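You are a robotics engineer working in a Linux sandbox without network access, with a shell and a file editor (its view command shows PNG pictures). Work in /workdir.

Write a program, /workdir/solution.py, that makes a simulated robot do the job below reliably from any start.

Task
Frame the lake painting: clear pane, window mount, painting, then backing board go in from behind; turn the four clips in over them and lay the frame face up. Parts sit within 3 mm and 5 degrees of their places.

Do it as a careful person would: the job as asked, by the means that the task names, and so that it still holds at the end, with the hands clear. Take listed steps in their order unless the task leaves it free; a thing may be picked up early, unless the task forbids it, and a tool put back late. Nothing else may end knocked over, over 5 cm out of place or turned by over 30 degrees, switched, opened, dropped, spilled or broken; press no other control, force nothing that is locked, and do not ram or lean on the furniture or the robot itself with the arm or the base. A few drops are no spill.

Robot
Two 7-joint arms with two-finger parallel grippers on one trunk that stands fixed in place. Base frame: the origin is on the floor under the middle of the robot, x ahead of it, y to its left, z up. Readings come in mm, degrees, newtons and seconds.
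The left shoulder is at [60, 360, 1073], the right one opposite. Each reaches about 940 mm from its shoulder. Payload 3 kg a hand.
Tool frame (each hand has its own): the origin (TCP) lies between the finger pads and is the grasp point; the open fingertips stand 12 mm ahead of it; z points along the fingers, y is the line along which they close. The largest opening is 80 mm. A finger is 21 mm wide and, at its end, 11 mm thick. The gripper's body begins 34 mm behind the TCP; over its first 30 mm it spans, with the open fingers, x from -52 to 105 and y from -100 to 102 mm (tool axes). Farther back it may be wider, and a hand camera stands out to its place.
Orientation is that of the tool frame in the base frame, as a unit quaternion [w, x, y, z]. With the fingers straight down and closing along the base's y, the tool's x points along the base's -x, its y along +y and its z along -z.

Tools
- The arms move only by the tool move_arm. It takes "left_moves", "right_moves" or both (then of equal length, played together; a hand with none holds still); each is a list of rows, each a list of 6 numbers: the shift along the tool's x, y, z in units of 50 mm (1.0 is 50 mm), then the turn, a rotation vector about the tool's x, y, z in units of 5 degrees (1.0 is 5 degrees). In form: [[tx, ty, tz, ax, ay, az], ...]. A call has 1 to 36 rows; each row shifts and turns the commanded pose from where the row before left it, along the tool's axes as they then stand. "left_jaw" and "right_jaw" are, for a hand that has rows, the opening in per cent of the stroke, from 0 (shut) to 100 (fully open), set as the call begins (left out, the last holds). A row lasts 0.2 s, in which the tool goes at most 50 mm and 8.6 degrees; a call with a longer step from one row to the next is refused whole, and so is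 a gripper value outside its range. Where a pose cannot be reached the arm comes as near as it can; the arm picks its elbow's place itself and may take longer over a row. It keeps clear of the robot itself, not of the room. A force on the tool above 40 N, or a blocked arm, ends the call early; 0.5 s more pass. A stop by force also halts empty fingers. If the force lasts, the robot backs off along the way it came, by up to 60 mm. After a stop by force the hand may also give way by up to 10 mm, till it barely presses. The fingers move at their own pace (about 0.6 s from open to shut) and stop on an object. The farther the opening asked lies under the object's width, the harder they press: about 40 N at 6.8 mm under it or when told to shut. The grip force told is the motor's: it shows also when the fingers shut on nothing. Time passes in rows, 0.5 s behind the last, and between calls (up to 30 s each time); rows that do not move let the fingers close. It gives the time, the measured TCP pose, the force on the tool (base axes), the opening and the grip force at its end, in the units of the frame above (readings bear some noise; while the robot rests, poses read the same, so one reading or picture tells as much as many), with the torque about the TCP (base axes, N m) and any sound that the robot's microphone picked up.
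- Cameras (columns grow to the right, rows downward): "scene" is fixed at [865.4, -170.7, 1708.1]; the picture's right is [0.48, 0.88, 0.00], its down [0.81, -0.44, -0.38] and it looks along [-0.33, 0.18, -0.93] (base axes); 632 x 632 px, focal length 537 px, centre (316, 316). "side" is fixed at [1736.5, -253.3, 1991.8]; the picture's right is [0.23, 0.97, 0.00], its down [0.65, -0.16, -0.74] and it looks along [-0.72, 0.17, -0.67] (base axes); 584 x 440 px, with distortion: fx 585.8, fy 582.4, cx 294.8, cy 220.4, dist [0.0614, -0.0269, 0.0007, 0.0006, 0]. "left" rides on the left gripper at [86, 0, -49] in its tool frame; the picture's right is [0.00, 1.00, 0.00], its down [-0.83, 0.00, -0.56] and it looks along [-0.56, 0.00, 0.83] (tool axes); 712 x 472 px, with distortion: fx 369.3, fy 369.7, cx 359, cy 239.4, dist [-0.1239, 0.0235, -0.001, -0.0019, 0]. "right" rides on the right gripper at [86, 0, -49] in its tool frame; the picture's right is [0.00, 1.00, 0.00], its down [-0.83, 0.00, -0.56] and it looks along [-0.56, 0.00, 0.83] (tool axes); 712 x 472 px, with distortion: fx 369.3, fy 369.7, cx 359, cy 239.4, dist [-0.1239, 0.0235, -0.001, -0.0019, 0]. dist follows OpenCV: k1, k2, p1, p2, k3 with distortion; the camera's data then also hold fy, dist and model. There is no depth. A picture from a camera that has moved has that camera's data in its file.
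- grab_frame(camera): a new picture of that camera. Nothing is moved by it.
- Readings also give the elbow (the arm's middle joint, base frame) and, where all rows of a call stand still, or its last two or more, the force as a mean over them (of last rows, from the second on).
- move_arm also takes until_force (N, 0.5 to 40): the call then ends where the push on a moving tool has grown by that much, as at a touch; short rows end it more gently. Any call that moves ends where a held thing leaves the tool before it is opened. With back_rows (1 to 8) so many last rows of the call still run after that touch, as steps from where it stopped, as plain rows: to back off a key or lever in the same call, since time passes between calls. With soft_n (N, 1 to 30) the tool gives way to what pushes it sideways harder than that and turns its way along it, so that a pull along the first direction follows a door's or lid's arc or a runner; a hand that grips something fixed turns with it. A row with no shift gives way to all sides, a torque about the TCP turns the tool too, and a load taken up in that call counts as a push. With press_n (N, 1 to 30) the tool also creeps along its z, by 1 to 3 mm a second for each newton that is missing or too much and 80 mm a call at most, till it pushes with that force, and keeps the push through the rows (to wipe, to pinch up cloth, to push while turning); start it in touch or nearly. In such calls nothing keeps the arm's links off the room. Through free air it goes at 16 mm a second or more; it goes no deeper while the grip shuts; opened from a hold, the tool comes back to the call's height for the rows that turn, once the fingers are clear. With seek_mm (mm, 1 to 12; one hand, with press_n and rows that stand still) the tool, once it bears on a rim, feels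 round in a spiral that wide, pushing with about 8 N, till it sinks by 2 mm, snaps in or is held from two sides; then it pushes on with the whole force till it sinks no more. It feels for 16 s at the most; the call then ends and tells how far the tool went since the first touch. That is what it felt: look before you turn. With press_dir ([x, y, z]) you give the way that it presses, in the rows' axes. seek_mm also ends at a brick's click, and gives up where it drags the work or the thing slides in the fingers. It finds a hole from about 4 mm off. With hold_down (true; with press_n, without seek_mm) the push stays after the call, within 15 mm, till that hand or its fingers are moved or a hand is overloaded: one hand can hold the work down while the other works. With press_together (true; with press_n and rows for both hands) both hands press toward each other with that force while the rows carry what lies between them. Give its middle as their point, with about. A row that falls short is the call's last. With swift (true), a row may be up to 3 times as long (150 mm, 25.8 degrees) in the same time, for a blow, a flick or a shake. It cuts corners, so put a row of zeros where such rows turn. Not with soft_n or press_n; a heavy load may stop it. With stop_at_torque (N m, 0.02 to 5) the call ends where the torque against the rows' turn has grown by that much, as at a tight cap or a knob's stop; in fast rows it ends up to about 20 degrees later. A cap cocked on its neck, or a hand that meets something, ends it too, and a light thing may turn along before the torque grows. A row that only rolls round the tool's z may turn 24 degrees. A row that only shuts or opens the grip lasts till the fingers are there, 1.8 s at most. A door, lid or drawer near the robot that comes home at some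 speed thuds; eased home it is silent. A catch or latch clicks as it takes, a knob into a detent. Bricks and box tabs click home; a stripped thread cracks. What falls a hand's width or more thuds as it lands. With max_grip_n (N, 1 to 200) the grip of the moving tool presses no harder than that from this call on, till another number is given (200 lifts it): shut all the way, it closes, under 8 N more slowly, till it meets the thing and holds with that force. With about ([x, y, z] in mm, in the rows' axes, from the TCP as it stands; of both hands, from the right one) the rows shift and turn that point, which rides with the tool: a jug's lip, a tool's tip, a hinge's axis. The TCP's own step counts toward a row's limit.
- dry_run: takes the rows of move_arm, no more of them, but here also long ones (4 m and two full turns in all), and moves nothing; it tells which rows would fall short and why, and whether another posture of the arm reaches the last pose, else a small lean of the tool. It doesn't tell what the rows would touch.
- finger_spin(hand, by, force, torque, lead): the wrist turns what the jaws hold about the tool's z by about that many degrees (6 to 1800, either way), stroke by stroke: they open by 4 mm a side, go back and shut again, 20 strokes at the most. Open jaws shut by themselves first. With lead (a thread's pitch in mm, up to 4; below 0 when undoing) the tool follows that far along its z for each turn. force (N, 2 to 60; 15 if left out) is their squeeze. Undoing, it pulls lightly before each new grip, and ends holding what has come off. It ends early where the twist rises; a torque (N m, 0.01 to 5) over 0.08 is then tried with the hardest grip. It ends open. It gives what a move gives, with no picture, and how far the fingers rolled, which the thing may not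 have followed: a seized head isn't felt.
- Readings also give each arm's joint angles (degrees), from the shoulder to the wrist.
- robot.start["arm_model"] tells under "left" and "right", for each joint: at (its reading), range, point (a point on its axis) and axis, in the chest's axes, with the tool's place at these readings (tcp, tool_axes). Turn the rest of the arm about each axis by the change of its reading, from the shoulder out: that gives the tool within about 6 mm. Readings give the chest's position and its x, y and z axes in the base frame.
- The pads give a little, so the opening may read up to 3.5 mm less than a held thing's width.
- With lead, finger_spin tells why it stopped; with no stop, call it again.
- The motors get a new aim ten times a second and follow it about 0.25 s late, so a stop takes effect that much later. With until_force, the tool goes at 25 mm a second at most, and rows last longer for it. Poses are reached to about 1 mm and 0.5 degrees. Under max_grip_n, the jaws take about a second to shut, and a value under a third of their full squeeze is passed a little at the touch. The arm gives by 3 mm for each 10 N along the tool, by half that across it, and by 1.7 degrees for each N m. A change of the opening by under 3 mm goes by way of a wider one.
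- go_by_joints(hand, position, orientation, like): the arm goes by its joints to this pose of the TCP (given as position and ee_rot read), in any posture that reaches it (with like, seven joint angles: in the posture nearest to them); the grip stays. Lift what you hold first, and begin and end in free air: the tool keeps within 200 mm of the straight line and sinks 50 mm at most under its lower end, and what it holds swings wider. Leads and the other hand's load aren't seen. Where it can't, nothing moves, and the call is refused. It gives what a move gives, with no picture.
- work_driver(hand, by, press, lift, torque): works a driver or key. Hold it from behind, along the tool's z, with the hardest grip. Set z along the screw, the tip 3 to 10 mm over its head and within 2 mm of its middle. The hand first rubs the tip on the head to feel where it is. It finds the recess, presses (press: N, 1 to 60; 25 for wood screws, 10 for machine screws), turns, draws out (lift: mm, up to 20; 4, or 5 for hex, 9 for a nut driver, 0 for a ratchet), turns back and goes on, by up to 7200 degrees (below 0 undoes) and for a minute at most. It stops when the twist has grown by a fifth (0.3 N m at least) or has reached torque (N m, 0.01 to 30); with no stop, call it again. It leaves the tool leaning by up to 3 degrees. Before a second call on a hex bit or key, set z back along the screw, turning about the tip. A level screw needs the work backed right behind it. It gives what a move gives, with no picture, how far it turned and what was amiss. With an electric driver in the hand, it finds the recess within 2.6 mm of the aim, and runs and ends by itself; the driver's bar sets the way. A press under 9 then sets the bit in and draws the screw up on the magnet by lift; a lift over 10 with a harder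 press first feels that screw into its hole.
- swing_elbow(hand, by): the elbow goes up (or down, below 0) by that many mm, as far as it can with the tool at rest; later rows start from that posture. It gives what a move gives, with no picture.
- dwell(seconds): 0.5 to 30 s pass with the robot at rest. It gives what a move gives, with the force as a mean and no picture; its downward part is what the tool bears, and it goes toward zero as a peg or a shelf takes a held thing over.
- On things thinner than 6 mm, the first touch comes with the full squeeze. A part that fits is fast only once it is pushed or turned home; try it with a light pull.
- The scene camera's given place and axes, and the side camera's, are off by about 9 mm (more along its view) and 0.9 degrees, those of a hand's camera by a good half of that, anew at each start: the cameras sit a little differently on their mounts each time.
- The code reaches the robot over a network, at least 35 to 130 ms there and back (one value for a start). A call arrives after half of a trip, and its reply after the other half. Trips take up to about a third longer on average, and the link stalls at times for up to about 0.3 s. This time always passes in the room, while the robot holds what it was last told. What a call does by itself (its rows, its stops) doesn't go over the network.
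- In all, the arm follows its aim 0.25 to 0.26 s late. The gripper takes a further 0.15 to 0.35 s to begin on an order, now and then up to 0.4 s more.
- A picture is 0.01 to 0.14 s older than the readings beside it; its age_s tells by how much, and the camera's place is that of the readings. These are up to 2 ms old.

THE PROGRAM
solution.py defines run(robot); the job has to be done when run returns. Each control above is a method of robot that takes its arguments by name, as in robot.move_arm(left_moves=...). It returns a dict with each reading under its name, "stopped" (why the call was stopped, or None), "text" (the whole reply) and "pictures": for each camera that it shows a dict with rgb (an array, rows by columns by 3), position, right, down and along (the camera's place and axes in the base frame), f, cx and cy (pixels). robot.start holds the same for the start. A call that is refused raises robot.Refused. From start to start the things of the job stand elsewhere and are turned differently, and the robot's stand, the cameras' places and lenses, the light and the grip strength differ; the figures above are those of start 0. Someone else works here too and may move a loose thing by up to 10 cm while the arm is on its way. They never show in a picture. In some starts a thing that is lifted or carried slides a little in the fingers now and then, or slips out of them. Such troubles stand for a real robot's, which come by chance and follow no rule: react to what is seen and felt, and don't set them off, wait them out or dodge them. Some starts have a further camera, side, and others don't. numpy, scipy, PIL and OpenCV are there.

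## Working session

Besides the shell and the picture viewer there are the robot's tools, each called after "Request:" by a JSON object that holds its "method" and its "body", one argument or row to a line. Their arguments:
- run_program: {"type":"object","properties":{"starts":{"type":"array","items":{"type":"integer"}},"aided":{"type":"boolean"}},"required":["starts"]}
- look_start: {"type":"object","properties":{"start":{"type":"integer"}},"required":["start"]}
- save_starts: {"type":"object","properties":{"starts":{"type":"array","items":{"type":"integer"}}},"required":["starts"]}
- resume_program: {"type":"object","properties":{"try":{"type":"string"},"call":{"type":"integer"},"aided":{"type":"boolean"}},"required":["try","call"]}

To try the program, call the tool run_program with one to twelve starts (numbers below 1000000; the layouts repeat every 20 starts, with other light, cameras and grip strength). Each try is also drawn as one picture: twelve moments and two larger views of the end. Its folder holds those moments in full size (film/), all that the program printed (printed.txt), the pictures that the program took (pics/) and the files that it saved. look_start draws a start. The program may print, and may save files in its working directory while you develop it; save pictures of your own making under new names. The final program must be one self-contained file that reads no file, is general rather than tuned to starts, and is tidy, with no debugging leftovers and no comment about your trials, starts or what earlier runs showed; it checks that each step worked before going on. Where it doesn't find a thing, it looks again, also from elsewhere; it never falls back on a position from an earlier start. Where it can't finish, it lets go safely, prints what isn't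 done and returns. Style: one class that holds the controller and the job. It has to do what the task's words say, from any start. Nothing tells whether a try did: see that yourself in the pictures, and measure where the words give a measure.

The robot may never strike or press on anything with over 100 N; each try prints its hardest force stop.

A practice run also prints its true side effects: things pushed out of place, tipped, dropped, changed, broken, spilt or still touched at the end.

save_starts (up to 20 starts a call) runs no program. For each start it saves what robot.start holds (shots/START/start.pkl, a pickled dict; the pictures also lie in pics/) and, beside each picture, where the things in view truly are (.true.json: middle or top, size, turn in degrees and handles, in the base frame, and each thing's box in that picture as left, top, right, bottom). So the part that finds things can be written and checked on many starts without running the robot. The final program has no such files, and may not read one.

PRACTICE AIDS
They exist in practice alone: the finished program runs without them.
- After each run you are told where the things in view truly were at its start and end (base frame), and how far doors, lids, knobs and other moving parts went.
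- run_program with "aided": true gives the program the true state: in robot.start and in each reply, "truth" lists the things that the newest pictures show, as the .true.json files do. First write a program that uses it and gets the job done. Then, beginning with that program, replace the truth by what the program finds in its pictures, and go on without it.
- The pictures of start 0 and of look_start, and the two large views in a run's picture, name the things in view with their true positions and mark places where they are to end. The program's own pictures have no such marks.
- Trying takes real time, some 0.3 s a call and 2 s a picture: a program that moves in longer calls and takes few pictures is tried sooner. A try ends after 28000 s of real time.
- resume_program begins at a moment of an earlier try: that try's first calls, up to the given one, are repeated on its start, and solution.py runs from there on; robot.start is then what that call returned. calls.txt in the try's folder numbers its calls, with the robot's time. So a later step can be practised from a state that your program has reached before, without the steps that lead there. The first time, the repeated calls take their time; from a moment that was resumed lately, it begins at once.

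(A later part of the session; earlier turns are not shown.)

```bash
cd /workdir; cat src/b_arm.py
```

```text
    # ---- Readings and moves ----

    def call(self, control, **arguments):
        reply = getattr(self.robot, control)(**arguments)
        self.readings.update(reply)
        return reply

    def tool(self, hand):
        w, x, y, z = self.readings[hand + "_ee_rot"]
        pose = shift(*self.readings[hand + "_position"])
        pose[:3, :3] = Rotation.from_quat([x, y, z, w]).as_matrix()
        return pose

    def joints(self, hand):
        return np.array(self.readings[hand + "_joint angles"], float)

    def gap(self, hand):
        return self.readings[hand + "_finger_gap"]

    def force(self, hand):
        """The force on the resting tool, as a mean."""
        return np.array(self.call("dwell", seconds=0.5)[hand + "_contact_force"])

    def rows(self, hand, way, step, angle):
        poses = [self.tool(hand)]
        for pose in way:
            poses += between(poses[-1], pose, step, angle)
        steps = inverse(np.array(poses[:-1])) @ np.array(poses[1:])
        turns = Rotation.from_matrix(steps[:, :3, :3]).as_rotvec(degrees=True)
        return np.hstack([steps[:, :3, 3] / 50, turns / 5]).tolist()

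    def move(self, hand, *way, step=35.0, angle=7.0, jaw=None, **options):
        """Goes through the poses in straight lines. Tells whether it went on to the end without a stop."""
        rows = self.rows(hand, way, step, angle)
        if jaw is not None:
            options[hand + "_jaw"] = jaw / 0.8
        for first in range(0, len(rows), 36):
            if self.call("move_arm", **{hand + "_moves": rows[first:first + 36]}, **options)["stopped"]:
                return False
        return True

    def go(self, hand, *way, **options):
        """A move that has to arrive."""
        unstopped = self.move(hand, *way, **options)
        for _ in range(2):
            distance, angle = apart(self.tool(hand), way[-1])
            if distance < 5 and angle < 2:
                return
            if not unstopped or distance > 25 or angle > 10:
                break
            unstopped = self.move(hand, way[-1], step=10)
        raise RuntimeError(f"the {hand} hand did not get where it was sent ({self.readings['stopped']})")

    def home_in(self, hand, goal, point=(0, 0, 0), within=(0.4, 0.4, 0.4), **options):
        """Corrects the pose till a point that rides with the tool is in place, measured along the frame's axes."""
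        for attempt in range(7):
            now = self.tool(hand)
            miss = place(goal, point) - place(now, point)
            askew = apart(now, goal)[1] > 0.55
            if not askew and (abs(miss @ self.frame[:3, :3]) < np.array(within) + 0.05 * attempt).all():
                return
            if not self.move(hand, goal if askew else shift(*miss) @ now, step=5, **options):
                return

    def grip(self, hand, gap, **options):
        self.call("move_arm", **{hand + "_moves": [[0] * 6], hand + "_jaw": gap / 0.8}, **options)
        return self.gap(hand)

    def feel(self, hand, goal, force=2.5, step=2.0):
        """Creeps towards a pose. Tells whether something stood in the way."""
        unloaded = self.force(hand)
        for _ in range(4):
            if self.move(hand, goal, step=step, until_force=force):
                return False
            if np.linalg.norm(self.force(hand) - unloaded) > 0.5 * force:
                return True
        return True

    def lift(self, hand, height):
        self.move(hand, shift(z=height) @ self.tool(hand))

    def in_reach(self, hand, way):
        reply = self.robot.dry_run(**{hand + "_moves": self.rows(hand, way, 200, 45)})
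        return "every row is in reach" in reply["text"]

    # ---- The arms' model, and ways through free air ----

    def arm_model(self, hand):
        model = self.robot.start["arm_model"][hand]
        chest = shift(*self.robot.start["chest position"])
        chest[:3, :3] = np.transpose(self.robot.start["chest axes"])
        points = place(chest, model["point"])
        axes = np.array(model["axis"]) @ chest[:3, :3].T
        axes /= np.linalg.norm(axes, axis=1, keepdims=True)
        twists = np.zeros((7, 4, 4))
        twists[:, :3, :3] = np.cross(np.eye(3), axes[:, None])
        twists[:, :3, 3] = np.cross(points, axes)
        tool = shift(*model["tcp"])
        tool[:3, :3] = np.transpose(model["tool_axes"])
        low, high = np.transpose(model["range"])
        return dict(at=np.array(model["at"]), low=low, high=high, points=points, axes=axes, twists=twists,
                    tool=chest @ tool)

    def links(self, hand, postures):
        """Tool poses, joint points and joint axes for many postures at once."""
        arm = self.arms[hand]
        angles = np.radians(postures - arm["at"])[:, :, None, None]
        chain = np.tile(np.eye(4), (len(postures), 1, 1))
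        points, axes = [], []
        for joint, twist in enumerate(arm["twists"]):
            points.append(chain[:, :3, :3] @ arm["points"][joint] + chain[:, :3, 3])
            axes.append(chain[:, :3, :3] @ arm["axes"][joint])
            angle = angles[:, joint]
            chain = chain @ (np.eye(4) + np.sin(angle) * twist + (1 - np.cos(angle)) * (twist @ twist))
        return chain @ arm["tool"], np.stack(points, 1), np.stack(axes, 1)

    def solve(self, hand, goals, postures, rounds=45):
        """Postures for many goals, and how far each stays from the joints' limits (below 0: out of reach)."""
        arm = self.arms[hand]
        middle, half = (arm["high"] + arm["low"]) / 2, (arm["high"] - arm["low"]) / 2
        goals = np.asarray(goals)
        postures = np.broadcast_to(postures, (len(goals), 7))
        for left in range(rounds, -1, -1):
            tools, points, axes = self.links(hand, postures)
            twist = Rotation.from_matrix(goals[:, :3, :3] @ tools[:, :3, :3].swapaxes(1, 2)).as_rotvec()
            miss = np.hstack([goals[:, :3, 3] - tools[:, :3, 3], 300 * twist])
            if left == 0:
                break
            jacobian = np.dstack([np.cross(axes, tools[:, None, :3, 3] - points), 300 * axes]).swapaxes(1, 2)
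            off_middle = (postures - middle) / half
            drift = (left > 5) * (-0.2 * off_middle ** 7 - 0.03 * off_middle * [0, 0, 1, 0, 0, 0, 0])
            rest = miss[..., None] - jacobian @ drift[..., None]
            pull = np.linalg.solve(jacobian @ jacobian.swapaxes(1, 2) + 150 * np.eye(6), rest)
            change = drift + (jacobian.swapaxes(1, 2) @ pull)[..., 0]
            change *= np.minimum(1, 0.3 / (abs(change).max(1, keepdims=True) + 1e-9))
            postures = np.clip(postures + np.degrees(change), arm["low"], arm["high"])
        spare = np.minimum(postures - arm["low"], arm["high"] - postures)
        spare[:, 3] = np.minimum(spare[:, 3], 2 * (postures[:, 3] - 27))
        miss = np.linalg.norm(miss, axis=1)
        return postures, np.where(miss < 1.5, spare.min(1), -miss)

    def seeds(self, hand):
        """Postures to begin a search from: the present one, and the elbow up with the wrist in several ways."""
        wrists = [(0, 60, -130), (0, 60, 40), (110, 60, -110), (110, 60, 60), (-110, 60, -130), (-110, 60, 20)]
        return np.array([self.joints(hand)] + [(10, 30, 0, 100, *wrist) for wrist in wrists], float)

    def balls(self, hand, postures):
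        """Middles and radii of balls that wrap the arm and the hand."""
        tools, points, _ = self.links(hand, postures)
        shoulder, elbow, wrist = points[:, 0], points[:, 3], points[:, 4]
        arm = [shoulder + (elbow - shoulder) * k for k in (0.3, 0.65, 1)]
        arm += [elbow + (wrist - elbow) * k for k in (0.25, 0.5, 0.75, 1)]
        fingers = [(0, side * (self.gap(hand) / 2 + 7), -3, 16) for side in (-1, 1)]
        own = np.vstack([HAND_BALLS, fingers])
        middles = own[:, :3] @ tools[:, :3, :3].swapaxes(1, 2) + tools[:, None, :3, 3]
        return np.concatenate([np.stack(arm, 1), middles], 1), np.r_[85, 85, 85, 75, 80, 95, 95, own[:, 3]]

    def obstacles(self, but=None):
        """Boxes (pose, half lengths) for the table and for what stands on it."""
        table = shift(z=self.table) if self.edge is None else self.edge @ shift(y=2000)
        boxes = [(table @ shift(z=-25), (2000, 2000, 25))]
        if self.frame is not None:
            boxes.append((self.frame, (*FRAME, FRAME_HEIGHT + FIN_HEIGHT)))
        boxes += [(block, (*BLOCK, BLOCK_HEIGHT)) for block in self.blocks]
        if not self.slots:
            boxes += [(block, (SHEET[0], BLOCK[1], SLOT_FLOOR + 2 * SHEET[1])) for block in self.blocks]
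        return boxes + [(self.standing(name), (*SHEET, 2)) for name in self.slots if name != but]

    def room(self, middles, radii, boxes):
        """The least distance of the balls from the boxes."""
        distances = [np.linalg.norm(np.maximum(abs(place(inverse(pose), middles)) - half, 0), axis=-1)
                     for pose, half in boxes]
        return (np.min(distances, 0) - radii).min(-1)

    def clearance(self, hand, postures):
        """How far the arm keeps from the room and, with a wider berth, from the other arm."""
        middles, radii = self.balls(hand, postures)
        others, their_radii = self.balls(OTHER[hand], self.joints(OTHER[hand])[None])
        squares = (middles ** 2).sum(-1)[..., None] + (others[0] ** 2).sum(-1) - 2 * middles @ others[0].T
        from_arm = (np.sqrt(np.maximum(squares, 0)) - radii[:, None] - their_radii).min((1, 2))
        return np.minimum(self.room(middles, radii, self.obstacles()), from_arm - 25)

    def routes(self, hand, goal):
        """Free ways to a posture, straight or by one posture between, the shortest first."""
        start = self.joints(hand)
        arm = self.arms[hand]
        ends = self.clearance(hand, np.array([start, goal])) - 3
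        share = np.linspace(0, 1, 41)
        needed = np.minimum(45, np.minimum(ends[0] + 200 * share, ends[1] + 200 * share[::-1]))
        for count, spread in ((1, 0), (40, 12), (60, 25), (80, 40)):
            vias = (start + goal) / 2 + self.random.normal(0, spread, (count, 7))
            vias = np.clip(vias, arm["low"] + 8, arm["high"] - 8)
            ways = np.concatenate([np.linspace(start, vias, 21, axis=1)[:, :-1], np.linspace(vias, goal, 21, axis=1)], 1)
            free = (self.clearance(hand, ways.reshape(-1, 7)).reshape(count, -1) >= needed).all(1)
            lengths = np.linalg.norm(vias - start, axis=1) + np.linalg.norm(goal - vias, axis=1)
            for index in [i for i in np.argsort(lengths) if free[i]][:2]:
                yield [vias[index], goal] if spread else [goal]

    def travel(self, hand, pose, posture):
        """Takes the empty hand to a pose by its joints. Tells whether it got there."""
        for route in itertools.islice(self.routes(hand, posture), 3):
            stages = [self.joints(hand)]
            for corner in route:
                count = int(abs(corner - stages[-1]).max() // 60) + 1
                stages += list(np.linspace(stages[-1], corner, count + 1)[1:])
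            poses = list(self.links(hand, np.array(stages[1:]))[0][:-1]) + [pose]
            try:
                for stage, through in zip(stages[1:], poses):
                    x, y, z, w = Rotation.from_matrix(through[:3, :3]).as_quat().tolist()
                    if self.call("go_by_joints", hand=hand, position=through[:3, 3].tolist(),
                                 orientation=[w, x, y, z], like=stage.tolist())["stopped"]:
                        raise RuntimeError(f"the {hand} arm met something on its way")
            except self.robot.Refused:
                if abs(self.joints(hand) - stages[0]).max() > 1:
                    return False
                continue
            return apart(self.tool(hand), pose)[0] < 8
        return False

    def choose(self, hand, poses, costs=None):
        """The reachable ones of several poses as (index, posture), the most convenient first."""
        seeds = self.seeds(hand)
        index = np.repeat(np.arange(len(poses)), len(seeds))
        postures, spare = self.solve(hand, np.asarray(poses)[index], np.tile(seeds, (len(poses), 1)))
        clear = self.clearance(hand, postures)
        cost = (np.linalg.norm((postures - self.joints(hand)) * [1, 1, 1, 1, 0.7, 0.7, 0.4], axis=1) / 6
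                + np.maximum(0, 35 - spare) + np.maximum(0, 40 - clear) / 3 + abs(postures[:, 2]) / 6)
        if costs is not None:
            cost += np.asarray(costs)[index]
        return [(index[i], postures[i]) for i in np.argsort(cost) if spare[i] > 4 and clear[i] > 5]

    def reach(self, hand, poses, costs=None):
        """Takes the empty hand to one of several poses and tells to which."""
        for index, posture in self.choose(hand, poses, costs)[:6]:
            if self.travel(hand, poses[index], posture):
                return index
        raise RuntimeError(f"the {hand} arm has no free way to where it is needed")

    def park(self, hand):
        side = 1 if hand == "left" else -1
        x, y, _ = self.arms[hand]["points"][0]
        spot = shift(x, y, self.table + 370) @ turn("z", 25 * side) @ shift(430)
        if apart(self.tool(hand), spot)[0] > 30:
            self.reach(hand, [spot @ fingers_down(spin) for spin in range(0, 360, 45)])
```

```bash
cd /workdir; cat src/c_see.py; cat dev/off.py; cat tmp/t1.py; cat dev/show.py
```

```text
    # ---- Pictures ----

    def snap(self, camera):
        """A picture, with its camera's pose and a mask of what the robot itself does not hide."""
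        self.call("dwell", seconds=0.5)
        return self.view(camera, self.robot.grab_frame(camera=camera)["pictures"][camera])

    def view(self, camera, picture):
        pose = shift(*picture["position"])
        pose[:3, :3] = Rotation.from_matrix(np.transpose([picture[k] for k in ("right", "down", "along")])).as_matrix()
        view = dict(picture, camera=camera, told=pose, rgb=np.asarray(picture["rgb"], np.float32))
        view["free"] = free = np.zeros(view["rgb"].shape[:2], np.uint8)
        free[3:-3, 3:-3] = 1
        for hand in HANDS:
            if hand == camera:
                for side in (-1, 1):
                    for corners in ([(x, y, z) for x in (-13, 13) for y in (-4, 15) for z in (-10, 14)],
                                    [(x, y, z) for x in (-13, 13) for y, z in ((2, -36), (32, -36), (17, 2), (2, 2))]):
                        corners = np.array(corners) * [1, side, 1] + [0, side * self.gap(hand) / 2, 0]
                        pixels, _ = self.project(view, place(self.tool(hand), corners))
                        cv2.fillConvexPoly(free, cv2.convexHull(pixels.astype(np.int32)), 0)
                continue
            middles, radii = self.balls(hand, self.joints(hand)[None])
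            pixels, seen = self.project(view, middles[0])
            sizes = view["f"] * radii / np.linalg.norm(middles[0] - pose[:3, 3], axis=1)
            for pixel, size in zip(pixels[seen], sizes[seen]):
                cv2.circle(free, (int(pixel[0]), int(pixel[1])), int(size) + 3, 0, -1)
        return view

    def camera(self, view):
        return view["told"] @ self.mounts.get(view["camera"], np.eye(4))

    def project(self, view, points):
        local = place(inverse(self.camera(view)), points)
        depth = np.maximum(local[..., 2], 1)
        x, y = np.clip(local[..., 0] / depth, -3, 3), np.clip(local[..., 1] / depth, -3, 3)
        k1, k2, p1, p2, k3 = view.get("dist", np.zeros(5))
        r2 = x * x + y * y
        radial = 1 + r2 * (k1 + r2 * (k2 + r2 * k3))
        column = view["f"] * (x * radial + 2 * p1 * x * y + p2 * (r2 + 2 * x * x)) + view["cx"]
        row = view.get("fy", view["f"]) * (y * radial + p1 * (r2 + 2 * y * y) + 2 * p2 * x * y) + view["cy"]
        return np.stack([column, row], -1), (local[..., 2] > 1) & (r2 < 3)

    def sample(self, view, points):
        """Colours at a two-dimensional array of points, and which of them are in sight."""
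        pixels, seen = self.project(view, points)
        pixels = pixels.astype(np.float32)
        colours = cv2.remap(view["rgb"], pixels, None, cv2.INTER_LINEAR)
        return colours, seen & (cv2.remap(view["free"], pixels, None, cv2.INTER_NEAREST) > 0)

    def flatten(self, view, pose, half, pitch):
        """The picture as it lies on a pose's x-y plane; columns follow x and rows follow y."""
        x, y = np.meshgrid(*(np.arange(-int(h / pitch), int(h / pitch) + 1) * pitch for h in half))
        return self.sample(view, place(pose, np.dstack([x, y, np.zeros_like(x)])))

    def woodiness(self, colours, seen):
        """How much redder than the table's grey each colour is, in units of the table's brightness."""
        ratio = (colours[..., 0] + 2) / (colours[..., 2] + 2)
        grey = seen & (ratio <= np.percentile(ratio[seen], 45))
        return (colours[..., 0] - np.median(ratio[grey]) * colours[..., 2]) / (np.median(colours[grey]) + 5)

    def search(self, view, pose, half, reach, angles, pitch, wood=None):
        """The pose, in the given one's plane, of the rectangle that shows best, and its score from 0 to 1.

        With wood (low, high) its inside has to be woodier than its outside; without, any kind of edge counts.
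        """
        span = np.hypot(*half) + reach + 6 * pitch
        colours, seen = self.flatten(view, pose, (span, span), pitch)
        if seen.mean() < 0.05:
            return pose, 0.0
        if wood:
            image = np.clip((self.woodiness(colours, seen) - wood[0]) / (wood[1] - wood[0]), 0, 1).astype(np.float32)
        else:
            image = np.log(colours + 15)
        centre, steps, width = len(seen) // 2, int(reach / pitch), 2 if wood else 1
        seen = cv2.erode(seen.astype(np.uint8), np.ones((2 * width + 1,) * 2))
        window = np.arange(-steps, steps + 1) + centre
        outside = np.hypot(*np.meshgrid(window - centre, window - centre)) > steps
        best = (0.0, pose)
        for angle in angles:
            warp = cv2.getRotationMatrix2D((centre, centre), float(angle), 1)
            turned = cv2.warpAffine(image, warp, seen.shape)
            visible = cv2.warpAffine(seen, warp, seen.shape, flags=cv2.INTER_NEAREST)
            score = np.zeros(outside.shape)
            for axis in (0, 1):
                across, mask = (turned, visible) if axis else (turned.swapaxes(0, 1), visible.T)
                slope = np.roll(across, -width, 0) - np.roll(across, width, 0)
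                slope = cv2.blur(slope * (mask if wood else mask[..., None]), (int(16 / pitch) | 1, 2 * width - 1))
                if not wood:
                    slope = cv2.blur(np.sqrt(cv2.transform(slope * slope, np.ones((1, 3)))), (1, 3))
                    slope = slope / (slope + 0.12)
                for side in (-1, 1):
                    proof = np.clip(-side * slope, 0, 0.7) / 0.7 if wood else slope
                    proof = cv2.blur(proof[window + side * round(half[axis] / pitch)], (int(2 * half[1 - axis] / pitch) | 1, 1))
                    proof = np.sqrt(np.maximum(proof[:, window], 0))
                    score += (proof if axis else proof.T) / 4
            score[outside] = 0
            row, column = np.unravel_index(score.argmax(), score.shape)
            if score[row, column] > best[0]:
                best = (score[row, column], pose @ turn("z", angle) @ shift((column - steps) * pitch, (row - steps) * pitch))
        return best[1], best[0]

    def trace(self, view, pose, half, span, depth=None):
        """Points on a rectangle's edges in its own plane: rows of axis, side, place along, offset outwards, weight.

        With a depth it is the top of a wooden thing that high, whose flanks may show; else it is a sheet.
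        """
        eye = place(inverse(pose), self.camera(view)[:3, 3])
        offsets = np.arange(-span - 4, span + 4.1, 0.2)
        sides = []
        for axis, side in itertools.product((0, 1), (-1, 1)):
            flank = depth * max(0, side * eye[axis] - half[axis]) / (eye[2] + depth) if depth else 0
            pieces = int(half[1 - axis] / 7)
            along = np.linspace(3 - half[1 - axis], half[1 - axis] - 3, pieces * 10)
            points = np.zeros((len(along), len(offsets), 3))
            points[..., axis] = side * (half[axis] + flank + offsets)
            points[..., 1 - axis] = along[:, None]
            colours, seen = self.sample(view, place(pose, points))
            sides += [(axis, side, along[k:k + 10].mean(), 0.4 if flank > 0.7 else 1, colours[k:k + 10].mean(0))
                      for k in range(0, len(along), 10) if seen[k:k + 10].all()]
        if len(sides) < 6:
            return np.zeros((0, 5))
        profiles = np.array([entry[4] for entry in sides])
        pixel = np.linalg.norm(eye) / view["f"] / 0.2
        if depth:
            wood = self.woodiness(profiles, np.ones(profiles.shape[:2], bool))
            strength = -gaussian_filter1d(wood, 0.9 * pixel, axis=1, order=1) * pixel / 0.022
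        else:
            slope = gaussian_filter1d(np.log(profiles + 15), 0.5 * pixel, axis=1, order=1) * pixel
            strength = gaussian_filter1d(np.linalg.norm(slope, axis=2), 1.2 * pixel, axis=1) / 0.02
        peaks = np.where(abs(offsets) <= span, strength, 0).argmax(1)
        height = strength[np.arange(len(peaks)), peaks]
        clear = (height > 1) & (abs(offsets[peaks]) < span - 0.3)
        return np.array([(axis, side, along, offsets[peak], weight * good)
                         for (axis, side, along, weight, _), peak, good in zip(sides, peaks, clear)])

    def fit(self, view, pose, half, spans, depth=None):
        """Refines a rectangle's pose. Gives the pose, the edge points that agree with it, and their share."""
        for span in spans:
            edges = self.trace(view, pose, half, span, depth)
            axis, side, along, offset, weight = edges.T
            if weight.sum() < 5:
                return pose, edges[:0], 0.0
            lever = np.where(axis == 0, -along, along) * side / 100
            terms = np.column_stack([side * (axis == 0), side * (axis == 1), lever, half[axis.astype(int)] / 100])
            damping = np.diag([0.01, 0.01, 0.01, 0.3])
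            rest, scale = offset, span
            for _ in range(12):
                trust = weight / (1 + (rest / scale) ** 2) ** 2
                change = np.linalg.solve(terms.T @ (terms * trust[:, None]) + damping, terms.T @ (offset * trust))
                rest, scale = offset - terms @ change, max(0.8, 0.7 * scale)
            measured, pose = pose, pose @ shift(*change[:2]) @ turn("z", np.degrees(change[2] / 100))
        agree = (weight > 0) & (abs(rest) < 1.2)
        points = np.zeros((len(edges), 3))
        points[:, 0] = np.where(axis == 0, side * (half[0] + offset), along)
        points[:, 1] = np.where(axis == 1, side * (half[1] + offset), along)
        found = np.column_stack([place(measured, points), axis, side, weight])[agree]
        if min(np.count_nonzero(found[:, 3] == k) for k in (0, 1)) < 3:
            return pose, found, 0.0
        return pose, found, agree.mean()

import sys, pickle, types, numpy as np, cv2, glob, json, os, time
sys.path.insert(0, 'dev')
from show import montage
np.set_printoptions(precision=2, suppress=True, linewidth=170)
src = ''.join(open(f).read() for f in sorted(glob.glob('src/[a-z]_*.py')))
exec(compile(src, 'built', 'exec'))
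def framer(start):
    return Framer(types.SimpleNamespace(start=start))
def draw(F, view, im, pose, half, col=(0, 255, 0)):
    c = np.array([(-1, -1), (1, -1), (1, 1), (-1, 1), (-1, -1)]) * half
    P = np.vstack([np.linspace(c[i], c[i + 1], 12) for i in range(4)])
    px, ok = F.project(view, place(pose, np.c_[P, np.zeros(len(P))]))
    k = im.shape[1] / view['rgb'].shape[1]
    for p in px[ok]: cv2.circle(im, tuple(np.round(((p + .5) * k - .5) * 16).astype(int).tolist()), 16, col, -1, cv2.LINE_AA, 4)
def canvas(view, k=1):
    im = view['rgb'][..., ::-1] * (0.6 + 0.4 * view['free'][..., None])
    return cv2.resize(im.astype(np.uint8), None, fx=k, fy=k, interpolation=cv2.INTER_CUBIC)
exec(open('dev/off.py').read())
ims=[]; L={}
for i in range(20):
    s=pickle.load(open(f'shots/{i}/start.pkl','rb')); F=framer(s); t0=time.time()
    v=F.view('scene',s['pictures']['scene']); im=canvas(v)
    T,sc=F.search(v,shift(600,0,778),FRAME,450,range(-90,90,3),4,(0.1,0.4))
    T2,pts,q=F.fit(v,T,FRAME,(7,4),18)
    draw(F,v,im,T2,FRAME); out=f'{i} frame {T2[:2,3]} {yaw(T2):.0f} {sc:.2f} {q:.2f} |'
    def blank(T,half):
        px,_=F.project(v,place(T,[(x*half[0],y*half[1],0) for x in(-1,1) for y in(-1,1)])); cv2.fillConvexPoly(v['free'],cv2.convexHull(px.astype(np.int32)),0)
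    blank(T2,FRAME+6); L[i]=[T2]
    for k in range(3):
        B,sc=F.search(v,T2@shift(z=4),BLOCK,430,range(-90,90,6),4,(0.55,0.95))
        draw(F,v,im,B,BLOCK,(0,0,255) if k<2 else (255,0,0)); blank(B,BLOCK+50); out+=f' {B[:2,3].round()} {yaw(B):.0f} {sc:.2f}'; L[i].append(B)
    print(out,f'{time.time()-t0:.1f}s'); ims.append(cv2.resize(im,(380,380),interpolation=cv2.INTER_AREA))
montage(ims,5,'tmp/v.png'); pickle.dump(L,open('tmp/L.pkl','wb'))
import sys, pickle, numpy as np, cv2
def montage(ims, cols, out, scale=1.0):
    h = max(i.shape[0] for i in ims); w = max(i.shape[1] for i in ims)
    rows = (len(ims) + cols - 1) // cols
    M = np.zeros((rows * h, cols * w, 3), np.uint8)
    for k, i in enumerate(ims):
        M[k // cols * h:k // cols * h + i.shape[0], k % cols * w:k % cols * w + i.shape[1]] = i
    if scale != 1: M = cv2.resize(M, None, fx=scale, fy=scale, interpolation=cv2.INTER_AREA if scale < 1 else cv2.INTER_CUBIC)
    cv2.imwrite(out, M)
if __name__ == '__main__':
    S = pickle.load(open(sys.argv[1] + '/shots.pkl', 'rb'))
    idx = eval('[' + sys.argv[2] + ']') if sys.argv[2] != 'all' else range(len(S))
    ims = []
    for i in idx:
        im = S[i]['pic']['rgb'][..., ::-1].copy()
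        cv2.putText(im, f"{i} {S[i]['tag']}", (5, 20), 0, 0.7, (0, 0, 255), 2); ims.append(im)
    montage(ims, int(sys.argv[3]), 'tmp/v.png', float(sys.argv[4]) if len(sys.argv) > 4 else 1)
```

```bash
cd /workdir; cat dev/base.py; cat dev/e4.py; cat dev/e5.py
```

```text
import numpy as np, cv2, pickle, time, json
from scipy.spatial.transform import Rotation as Rot
np.set_printoptions(precision=2, suppress=True, linewidth=150)
Z = np.array([0., 0., 1.])
def unit(v):
    v = np.asarray(v, float); return v / np.linalg.norm(v)
def rot(axis, deg): return Rot.from_rotvec(unit(axis) * np.radians(deg)).as_matrix()
def quatR(q): return Rot.from_quat([q[1], q[2], q[3], q[0]]).as_matrix()
def Rquat(R):
    q = Rot.from_matrix(R).as_quat(); return [float(q[3]), float(q[0]), float(q[1]), float(q[2])]
def axes(z, y):
    z = unit(z); x = unit(np.cross(y, z)); return np.column_stack([x, np.cross(z, x), z])
def heading(deg): return np.array([np.cos(np.radians(deg)), np.sin(np.radians(deg)), 0.])
class Dev:
    def __init__(s, robot):
        s.r = robot; s.last = robot.start; s.shots = []
    def pose(s, h): return np.array(s.last[h + '_position'], float), quatR(s.last[h + '_ee_rot'])
    def rows(s, h, way, step=45., turn=8., start=None):
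        p, R = start or s.pose(h); rows = []
        for q, Q in way:
            q = np.asarray(q, float)
            rv = Rot.from_matrix(R.T @ Q).as_rotvec()
            n = max(1, int(np.ceil(max(np.linalg.norm(q - p) / step, np.degrees(np.linalg.norm(rv)) / turn))))
            d = (q - p) / n; dR = Rot.from_rotvec(rv / n).as_matrix()
            for i in range(n):
                rows.append([float(v) for v in np.r_[R.T @ d / 50, np.degrees(rv / n) / 5]]); R = R @ dR
            p, R = q, Q
        return rows
    def go(s, h, p, R, jaw=None, step=45., turn=8., **kw): return s.path(h, [(p, R)], jaw, step, turn, **kw)
    def path(s, h, way, jaw=None, step=45., turn=8., **kw):
        rows = s.rows(h, way, step, turn)
        for i in range(0, len(rows), 36):
            a = {h + '_moves': rows[i:i + 36]}
            if jaw is not None: a[h + '_jaw'] = jaw / 0.8
            s.last = s.r.move_arm(**a, **kw)
            if s.last['stopped']: break
        p, R = s.pose(h)
        print(h, 'at', p, 'err', p - way[-1][0], np.degrees(Rot.from_matrix(R.T @ way[-1][1]).as_rotvec()), 'F', s.last[h + '_contact_force'], 'gap', s.last[h + '_finger_gap'], s.last['stopped'], np.round(s.last[h + '_joint angles']).astype(int))
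        return s.last
    def jaw(s, h, mm, n=1, **kw):
        s.last = s.r.move_arm(**{h + '_moves': [[0] * 6] * n, h + '_jaw': mm / 0.8}, **kw)
        print(h, 'gap', s.last[h + '_finger_gap'], s.last[h + '_grasp_force'], s.last[h + '_contact_force'], s.last['stopped'])
    def snap(s, cam, tag=''):
        o = s.r.grab_frame(camera=cam); pic = o['pictures'][cam]
        s.shots.append(dict(tag=tag, cam=cam, pic=pic, truth=o.get('truth'), read={k: v for k, v in o.items() if k not in ('pictures', 'truth')}))
        return pic
    def save(s):
        pickle.dump(s.shots, open('shots.pkl', 'wb'))
    def camgo(s, h, target, view, dist, right, **kw):
        # camera looks along view at target from dist; picture's right = right
        Rc = axes(view, np.cross(view, right))   # columns right, down, along
        M = np.array([[0, 1, 0], [-.8271, 0, -.562], [-.562, 0, .8271]]).T
        R = Rc @ M.T
        c = np.asarray(target, float) - unit(view) * dist
        return s.go(h, c - R @ np.array([86, 0, -49.]), R, **kw)
def thing(truth, name):
    t = truth['things'] if isinstance(truth, dict) else truth
    return [x for x in t if x['name'] == name]
def fine(d, h, p, R, tip=np.zeros(3), tol=0.4, tries=4, **kw):
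    for i in range(tries):
        q, Q = d.pose(h)
        if np.linalg.norm(q + Q @ tip - p - R @ tip) < tol: break
        R2 = Q if i else R
        d.last = d.r.move_arm(**{h + '_moves': d.rows(h, [(p + R @ tip - R2 @ tip, R2)])}, **kw)
    q, Q = d.pose(h); print(' fine', i, q + Q @ tip - p - R @ tip, d.last[h + '_contact_force'])
def say(d, cam, names):
    d.snap(cam); T = d.shots[-1]['truth']
    for nm in names: print('   T', [(t['name'], t['centre'], t.get('yaw'), t.get('tilt'), t.get('foot_top_z'), t.get('now')) for t in thing(T, nm)])
    return T
def sheet(d, h, name, T, c, u, floor, th, sg, off, psi=0):
    n = np.cross(u, Z)
    t = thing(T, name)[0]; uu = heading(t['yaw'] + 180); nn = np.cross(uu, Z)
    up = unit(Z + 0.065 * nn); g = np.array(t['centre']) + 59.5 * up + off * uu
    P = rot([0, 1, 0], psi)
    R = axes(-Z, sg * nn) @ P; g = g - 8 * nn
    d.go(h, g + 8 * nn + 50 * Z, R, jaw=24); d.go(h, g + 8 * nn, R); fine(d, h, g + 3 * nn, R)
    d.jaw(h, 0)
    d.go(h, g + 2 * nn + 40 * Z, R); say(d, 'side', [name])
    def pose(foot, deg):
        z = np.cos(np.radians(deg)) * n - np.sin(np.radians(deg)) * Z
        return foot - 123 * z + off * u, axes(z, sg * n) @ P
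    tip = P.T @ np.array([-sg * off, 0, 123])
    foot = c + 55 * n + (floor + 1.5) * Z
    d.go(h, *pose(foot + 40 * Z, 80)); d.go(h, *pose(foot + 20 * Z, 45))
    if np.linalg.norm(d.pose(h)[0] - pose(foot + 20 * Z, 45)[0]) > 5: print(d.last['text'])
    fine(d, h, *pose(foot + 20 * Z, 45), tip)
    d.go(h, *pose(foot, 45), step=8); fine(d, h, *pose(foot, 45), tip)
    foot = c + (64.5 - th * 0.35 + 0.8) * n + (floor + 1) * Z
    d.go(h, *pose(foot, 45), step=3)
    d.jaw(h, 8); say(d, 'side', [name, 'picture frame'])
    way = []
    for k in np.linspace(0, 1, 9):
        a = np.radians(43 + k * (np.degrees(np.arcsin((31.5 - floor) / 127)) - 43)); pitch = np.radians(45 + 5 * k)
        z = np.cos(pitch) * n - np.sin(pitch) * Z; down = -np.sin(pitch) * n - np.cos(pitch) * Z
        edge = c + 64.5 * n + floor * Z + 127 * (np.sin(a) * Z - np.cos(a) * n)
        way.append((edge - 12 * down - (-3 + 11 * k) * z + off * u, axes(z, sg * n) @ rot([0, 1, 0], psi * (1 - k))))
    d.path(h, way[:1], jaw=24); d.path(h, way[1:], step=6); say(d, 'side', [name, 'picture frame'])
    p, R = way[-1]
    d.go(h, p - 9 * n + 2 * Z, R, step=1.5); say(d, 'side', [name, 'picture frame'])
    d.go(h, p - 20 * n + 60 * Z, R); d.go(h, p + 200 * Z, axes(-Z, sg * n)); say(d, h, [name, 'picture frame'])
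def run(robot):
    d = Dev(robot); T = robot.start['truth']
    c = np.array([672.6, 24.6, 760]); u = heading(135); n = np.cross(u, Z)
    home = {'left': (np.array([400, 500, 1100.]), axes(-Z, n)), 'right': (np.array([400, -480, 1100.]), axes(-Z, heading(150)))}
    try:
        d.go('right', *home['right'])
        for h, name, floor, th, sg, off, psi in [('left', 'clear pane', 8, 2, 1, -28, 0), ('right', 'window mount', 10, 2, -1, 28, 0), ('left', 'lake painting', 11.5, 2, 1, -28, 0), ('right', 'backing board', 13, 3, -1, 28, 15)]:
            sheet(d, h, name, T, c, u, floor, th, sg, off, psi)
            fr = thing(d.shots[-1]['truth'], 'picture frame')[0]; c = (c + 0.8 * n + np.r_[fr['centre'][:2], 760]) / 2
            d.go(h, *home[h])
    finally: d.save()
def fine(d, h, p, R, tip=np.zeros(3), tol=0.4, tries=4, **kw):
    for i in range(tries):
        q, Q = d.pose(h)
        if np.linalg.norm(q + Q @ tip - p - R @ tip) < tol: break
        R2 = Q if i else R
        d.last = d.r.move_arm(**{h + '_moves': d.rows(h, [(p + R @ tip - R2 @ tip, R2)])}, **kw)
    q, Q = d.pose(h); print(' fine', i, q + Q @ tip - p - R @ tip, d.last[h + '_contact_force'])
def say(d, cam, names):
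    d.snap(cam); T = d.shots[-1]['truth']
    for nm in names: print('   T', [(t['name'], t['centre'], t.get('yaw'), t.get('tilt'), t.get('foot_top_z'), t.get('now')) for t in thing(T, nm)])
    return T
def sheet(d, h, name, T, c, u, floor, th, sg, off, psi=0):
    n = np.cross(u, Z)
    t = thing(T, name)[0]; uu = heading(t['yaw'] + 180); nn = np.cross(uu, Z)
    up = unit(Z + 0.065 * nn); g = np.array(t['centre']) + 59.5 * up + off * uu
    P = rot([0, 1, 0], psi)
    R = axes(-Z, sg * nn) @ P; g = g - 8 * nn
    d.go(h, g + 8 * nn + 50 * Z, R, jaw=24); d.go(h, g + 8 * nn, R); fine(d, h, g + 3 * nn, R)
    d.jaw(h, 0)
    d.go(h, g + 2 * nn + 40 * Z, R); say(d, 'side', [name])
    def pose(foot, deg):
        z = np.cos(np.radians(deg)) * n - np.sin(np.radians(deg)) * Z
        return foot - 123 * z + off * u, axes(z, sg * n) @ P
    tip = P.T @ np.array([-sg * off, 0, 123])
    foot = c + 55 * n + (floor + 1.5) * Z
    d.go(h, *pose(foot + 40 * Z, 80)); d.go(h, *pose(foot + 20 * Z, 45))
    if np.linalg.norm(d.pose(h)[0] - pose(foot + 20 * Z, 45)[0]) > 5: print(d.last['text'])
    fine(d, h, *pose(foot + 20 * Z, 45), tip)
    d.go(h, *pose(foot, 45), step=8); fine(d, h, *pose(foot, 45), tip)
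    foot = c + (64.5 - th * 0.35 + 0.8) * n + (floor + 1) * Z
    d.go(h, *pose(foot, 45), step=3)
    d.jaw(h, 8); say(d, 'side', [name, 'picture frame'])
    way = []
    for k in np.linspace(0, 1, 9):
        a = np.radians(43 + k * (np.degrees(np.arcsin((31.5 - floor) / 127)) - 43)); pitch = np.radians(45 + 5 * k)
        z = np.cos(pitch) * n - np.sin(pitch) * Z; down = -np.sin(pitch) * n - np.cos(pitch) * Z
        edge = c + 64.5 * n + floor * Z + 127 * (np.sin(a) * Z - np.cos(a) * n)
        way.append((edge - 12 * down - (-3 + 11 * k) * z + off * u, axes(z, sg * n) @ rot([0, 1, 0], psi * (1 - k))))
    d.path(h, way[:1], jaw=24); d.path(h, way[1:], step=6); say(d, 'side', [name, 'picture frame'])
    p, R = way[-1]
    d.go(h, p - 9 * n + 2 * Z, R, step=1.5); say(d, 'side', [name, 'picture frame'])
    d.go(h, p - 20 * n + 60 * Z, R); d.go(h, p + 200 * Z, axes(-Z, sg * n)); say(d, h, [name, 'picture frame'])

def run(robot):
    d = Dev(robot)
    c = np.array([674.2, 26.8, 760]); u = heading(135); n = np.cross(u, Z)
    home = {'left': (np.array([400, 500, 1100.]), axes(-Z, n)), 'right': (np.array([400, -480, 1100.]), axes(-Z, heading(150)))}
    T = [dict(name='backing board', centre=[852, -114, 829], yaw=-53)]
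    try:
        d.go('left', *home['left'])
        sheet(d, 'right', 'backing board', T, c, u, 13.5, 3, -1, 28, 15)
        d.go('right', *home['right'])
        c = c + 0.5 * n; h = 'left'
        for nm, a, r in [('near', -n, 75), ('far', n, 75), ('left', u, 100.5), ('right', -u, 100.5)]:
            y = -n if abs(a @ n) > .5 else -u
            R = axes(-Z, n if abs(a @ n) > .5 else -u); p = c + a * r + 32.5 * Z
            d.go(h, p + 30 * Z, R, jaw=16); d.go(h, p + 4 * Z, R); fine(d, h, p, R); d.snap(h, nm)
            d.jaw(h, 0, max_grip_n=15)
            for k in (1, 2, 3):
                d.go(h, p, rot(Z, 30 * k) @ R); print('   torque', d.last[h + '_torque'])
            d.jaw(h, 12, max_grip_n=200); d.go(h, p + 40 * Z, rot(Z, 90) @ R); say(d, 'side', ['picture frame'] + [k + ' frame clip' for k in ('back', 'front', 'left', 'right')])
        d.camgo(h, c, -Z, 220, -n, jaw=80); d.snap(h, 'top')
    finally: d.save()
```

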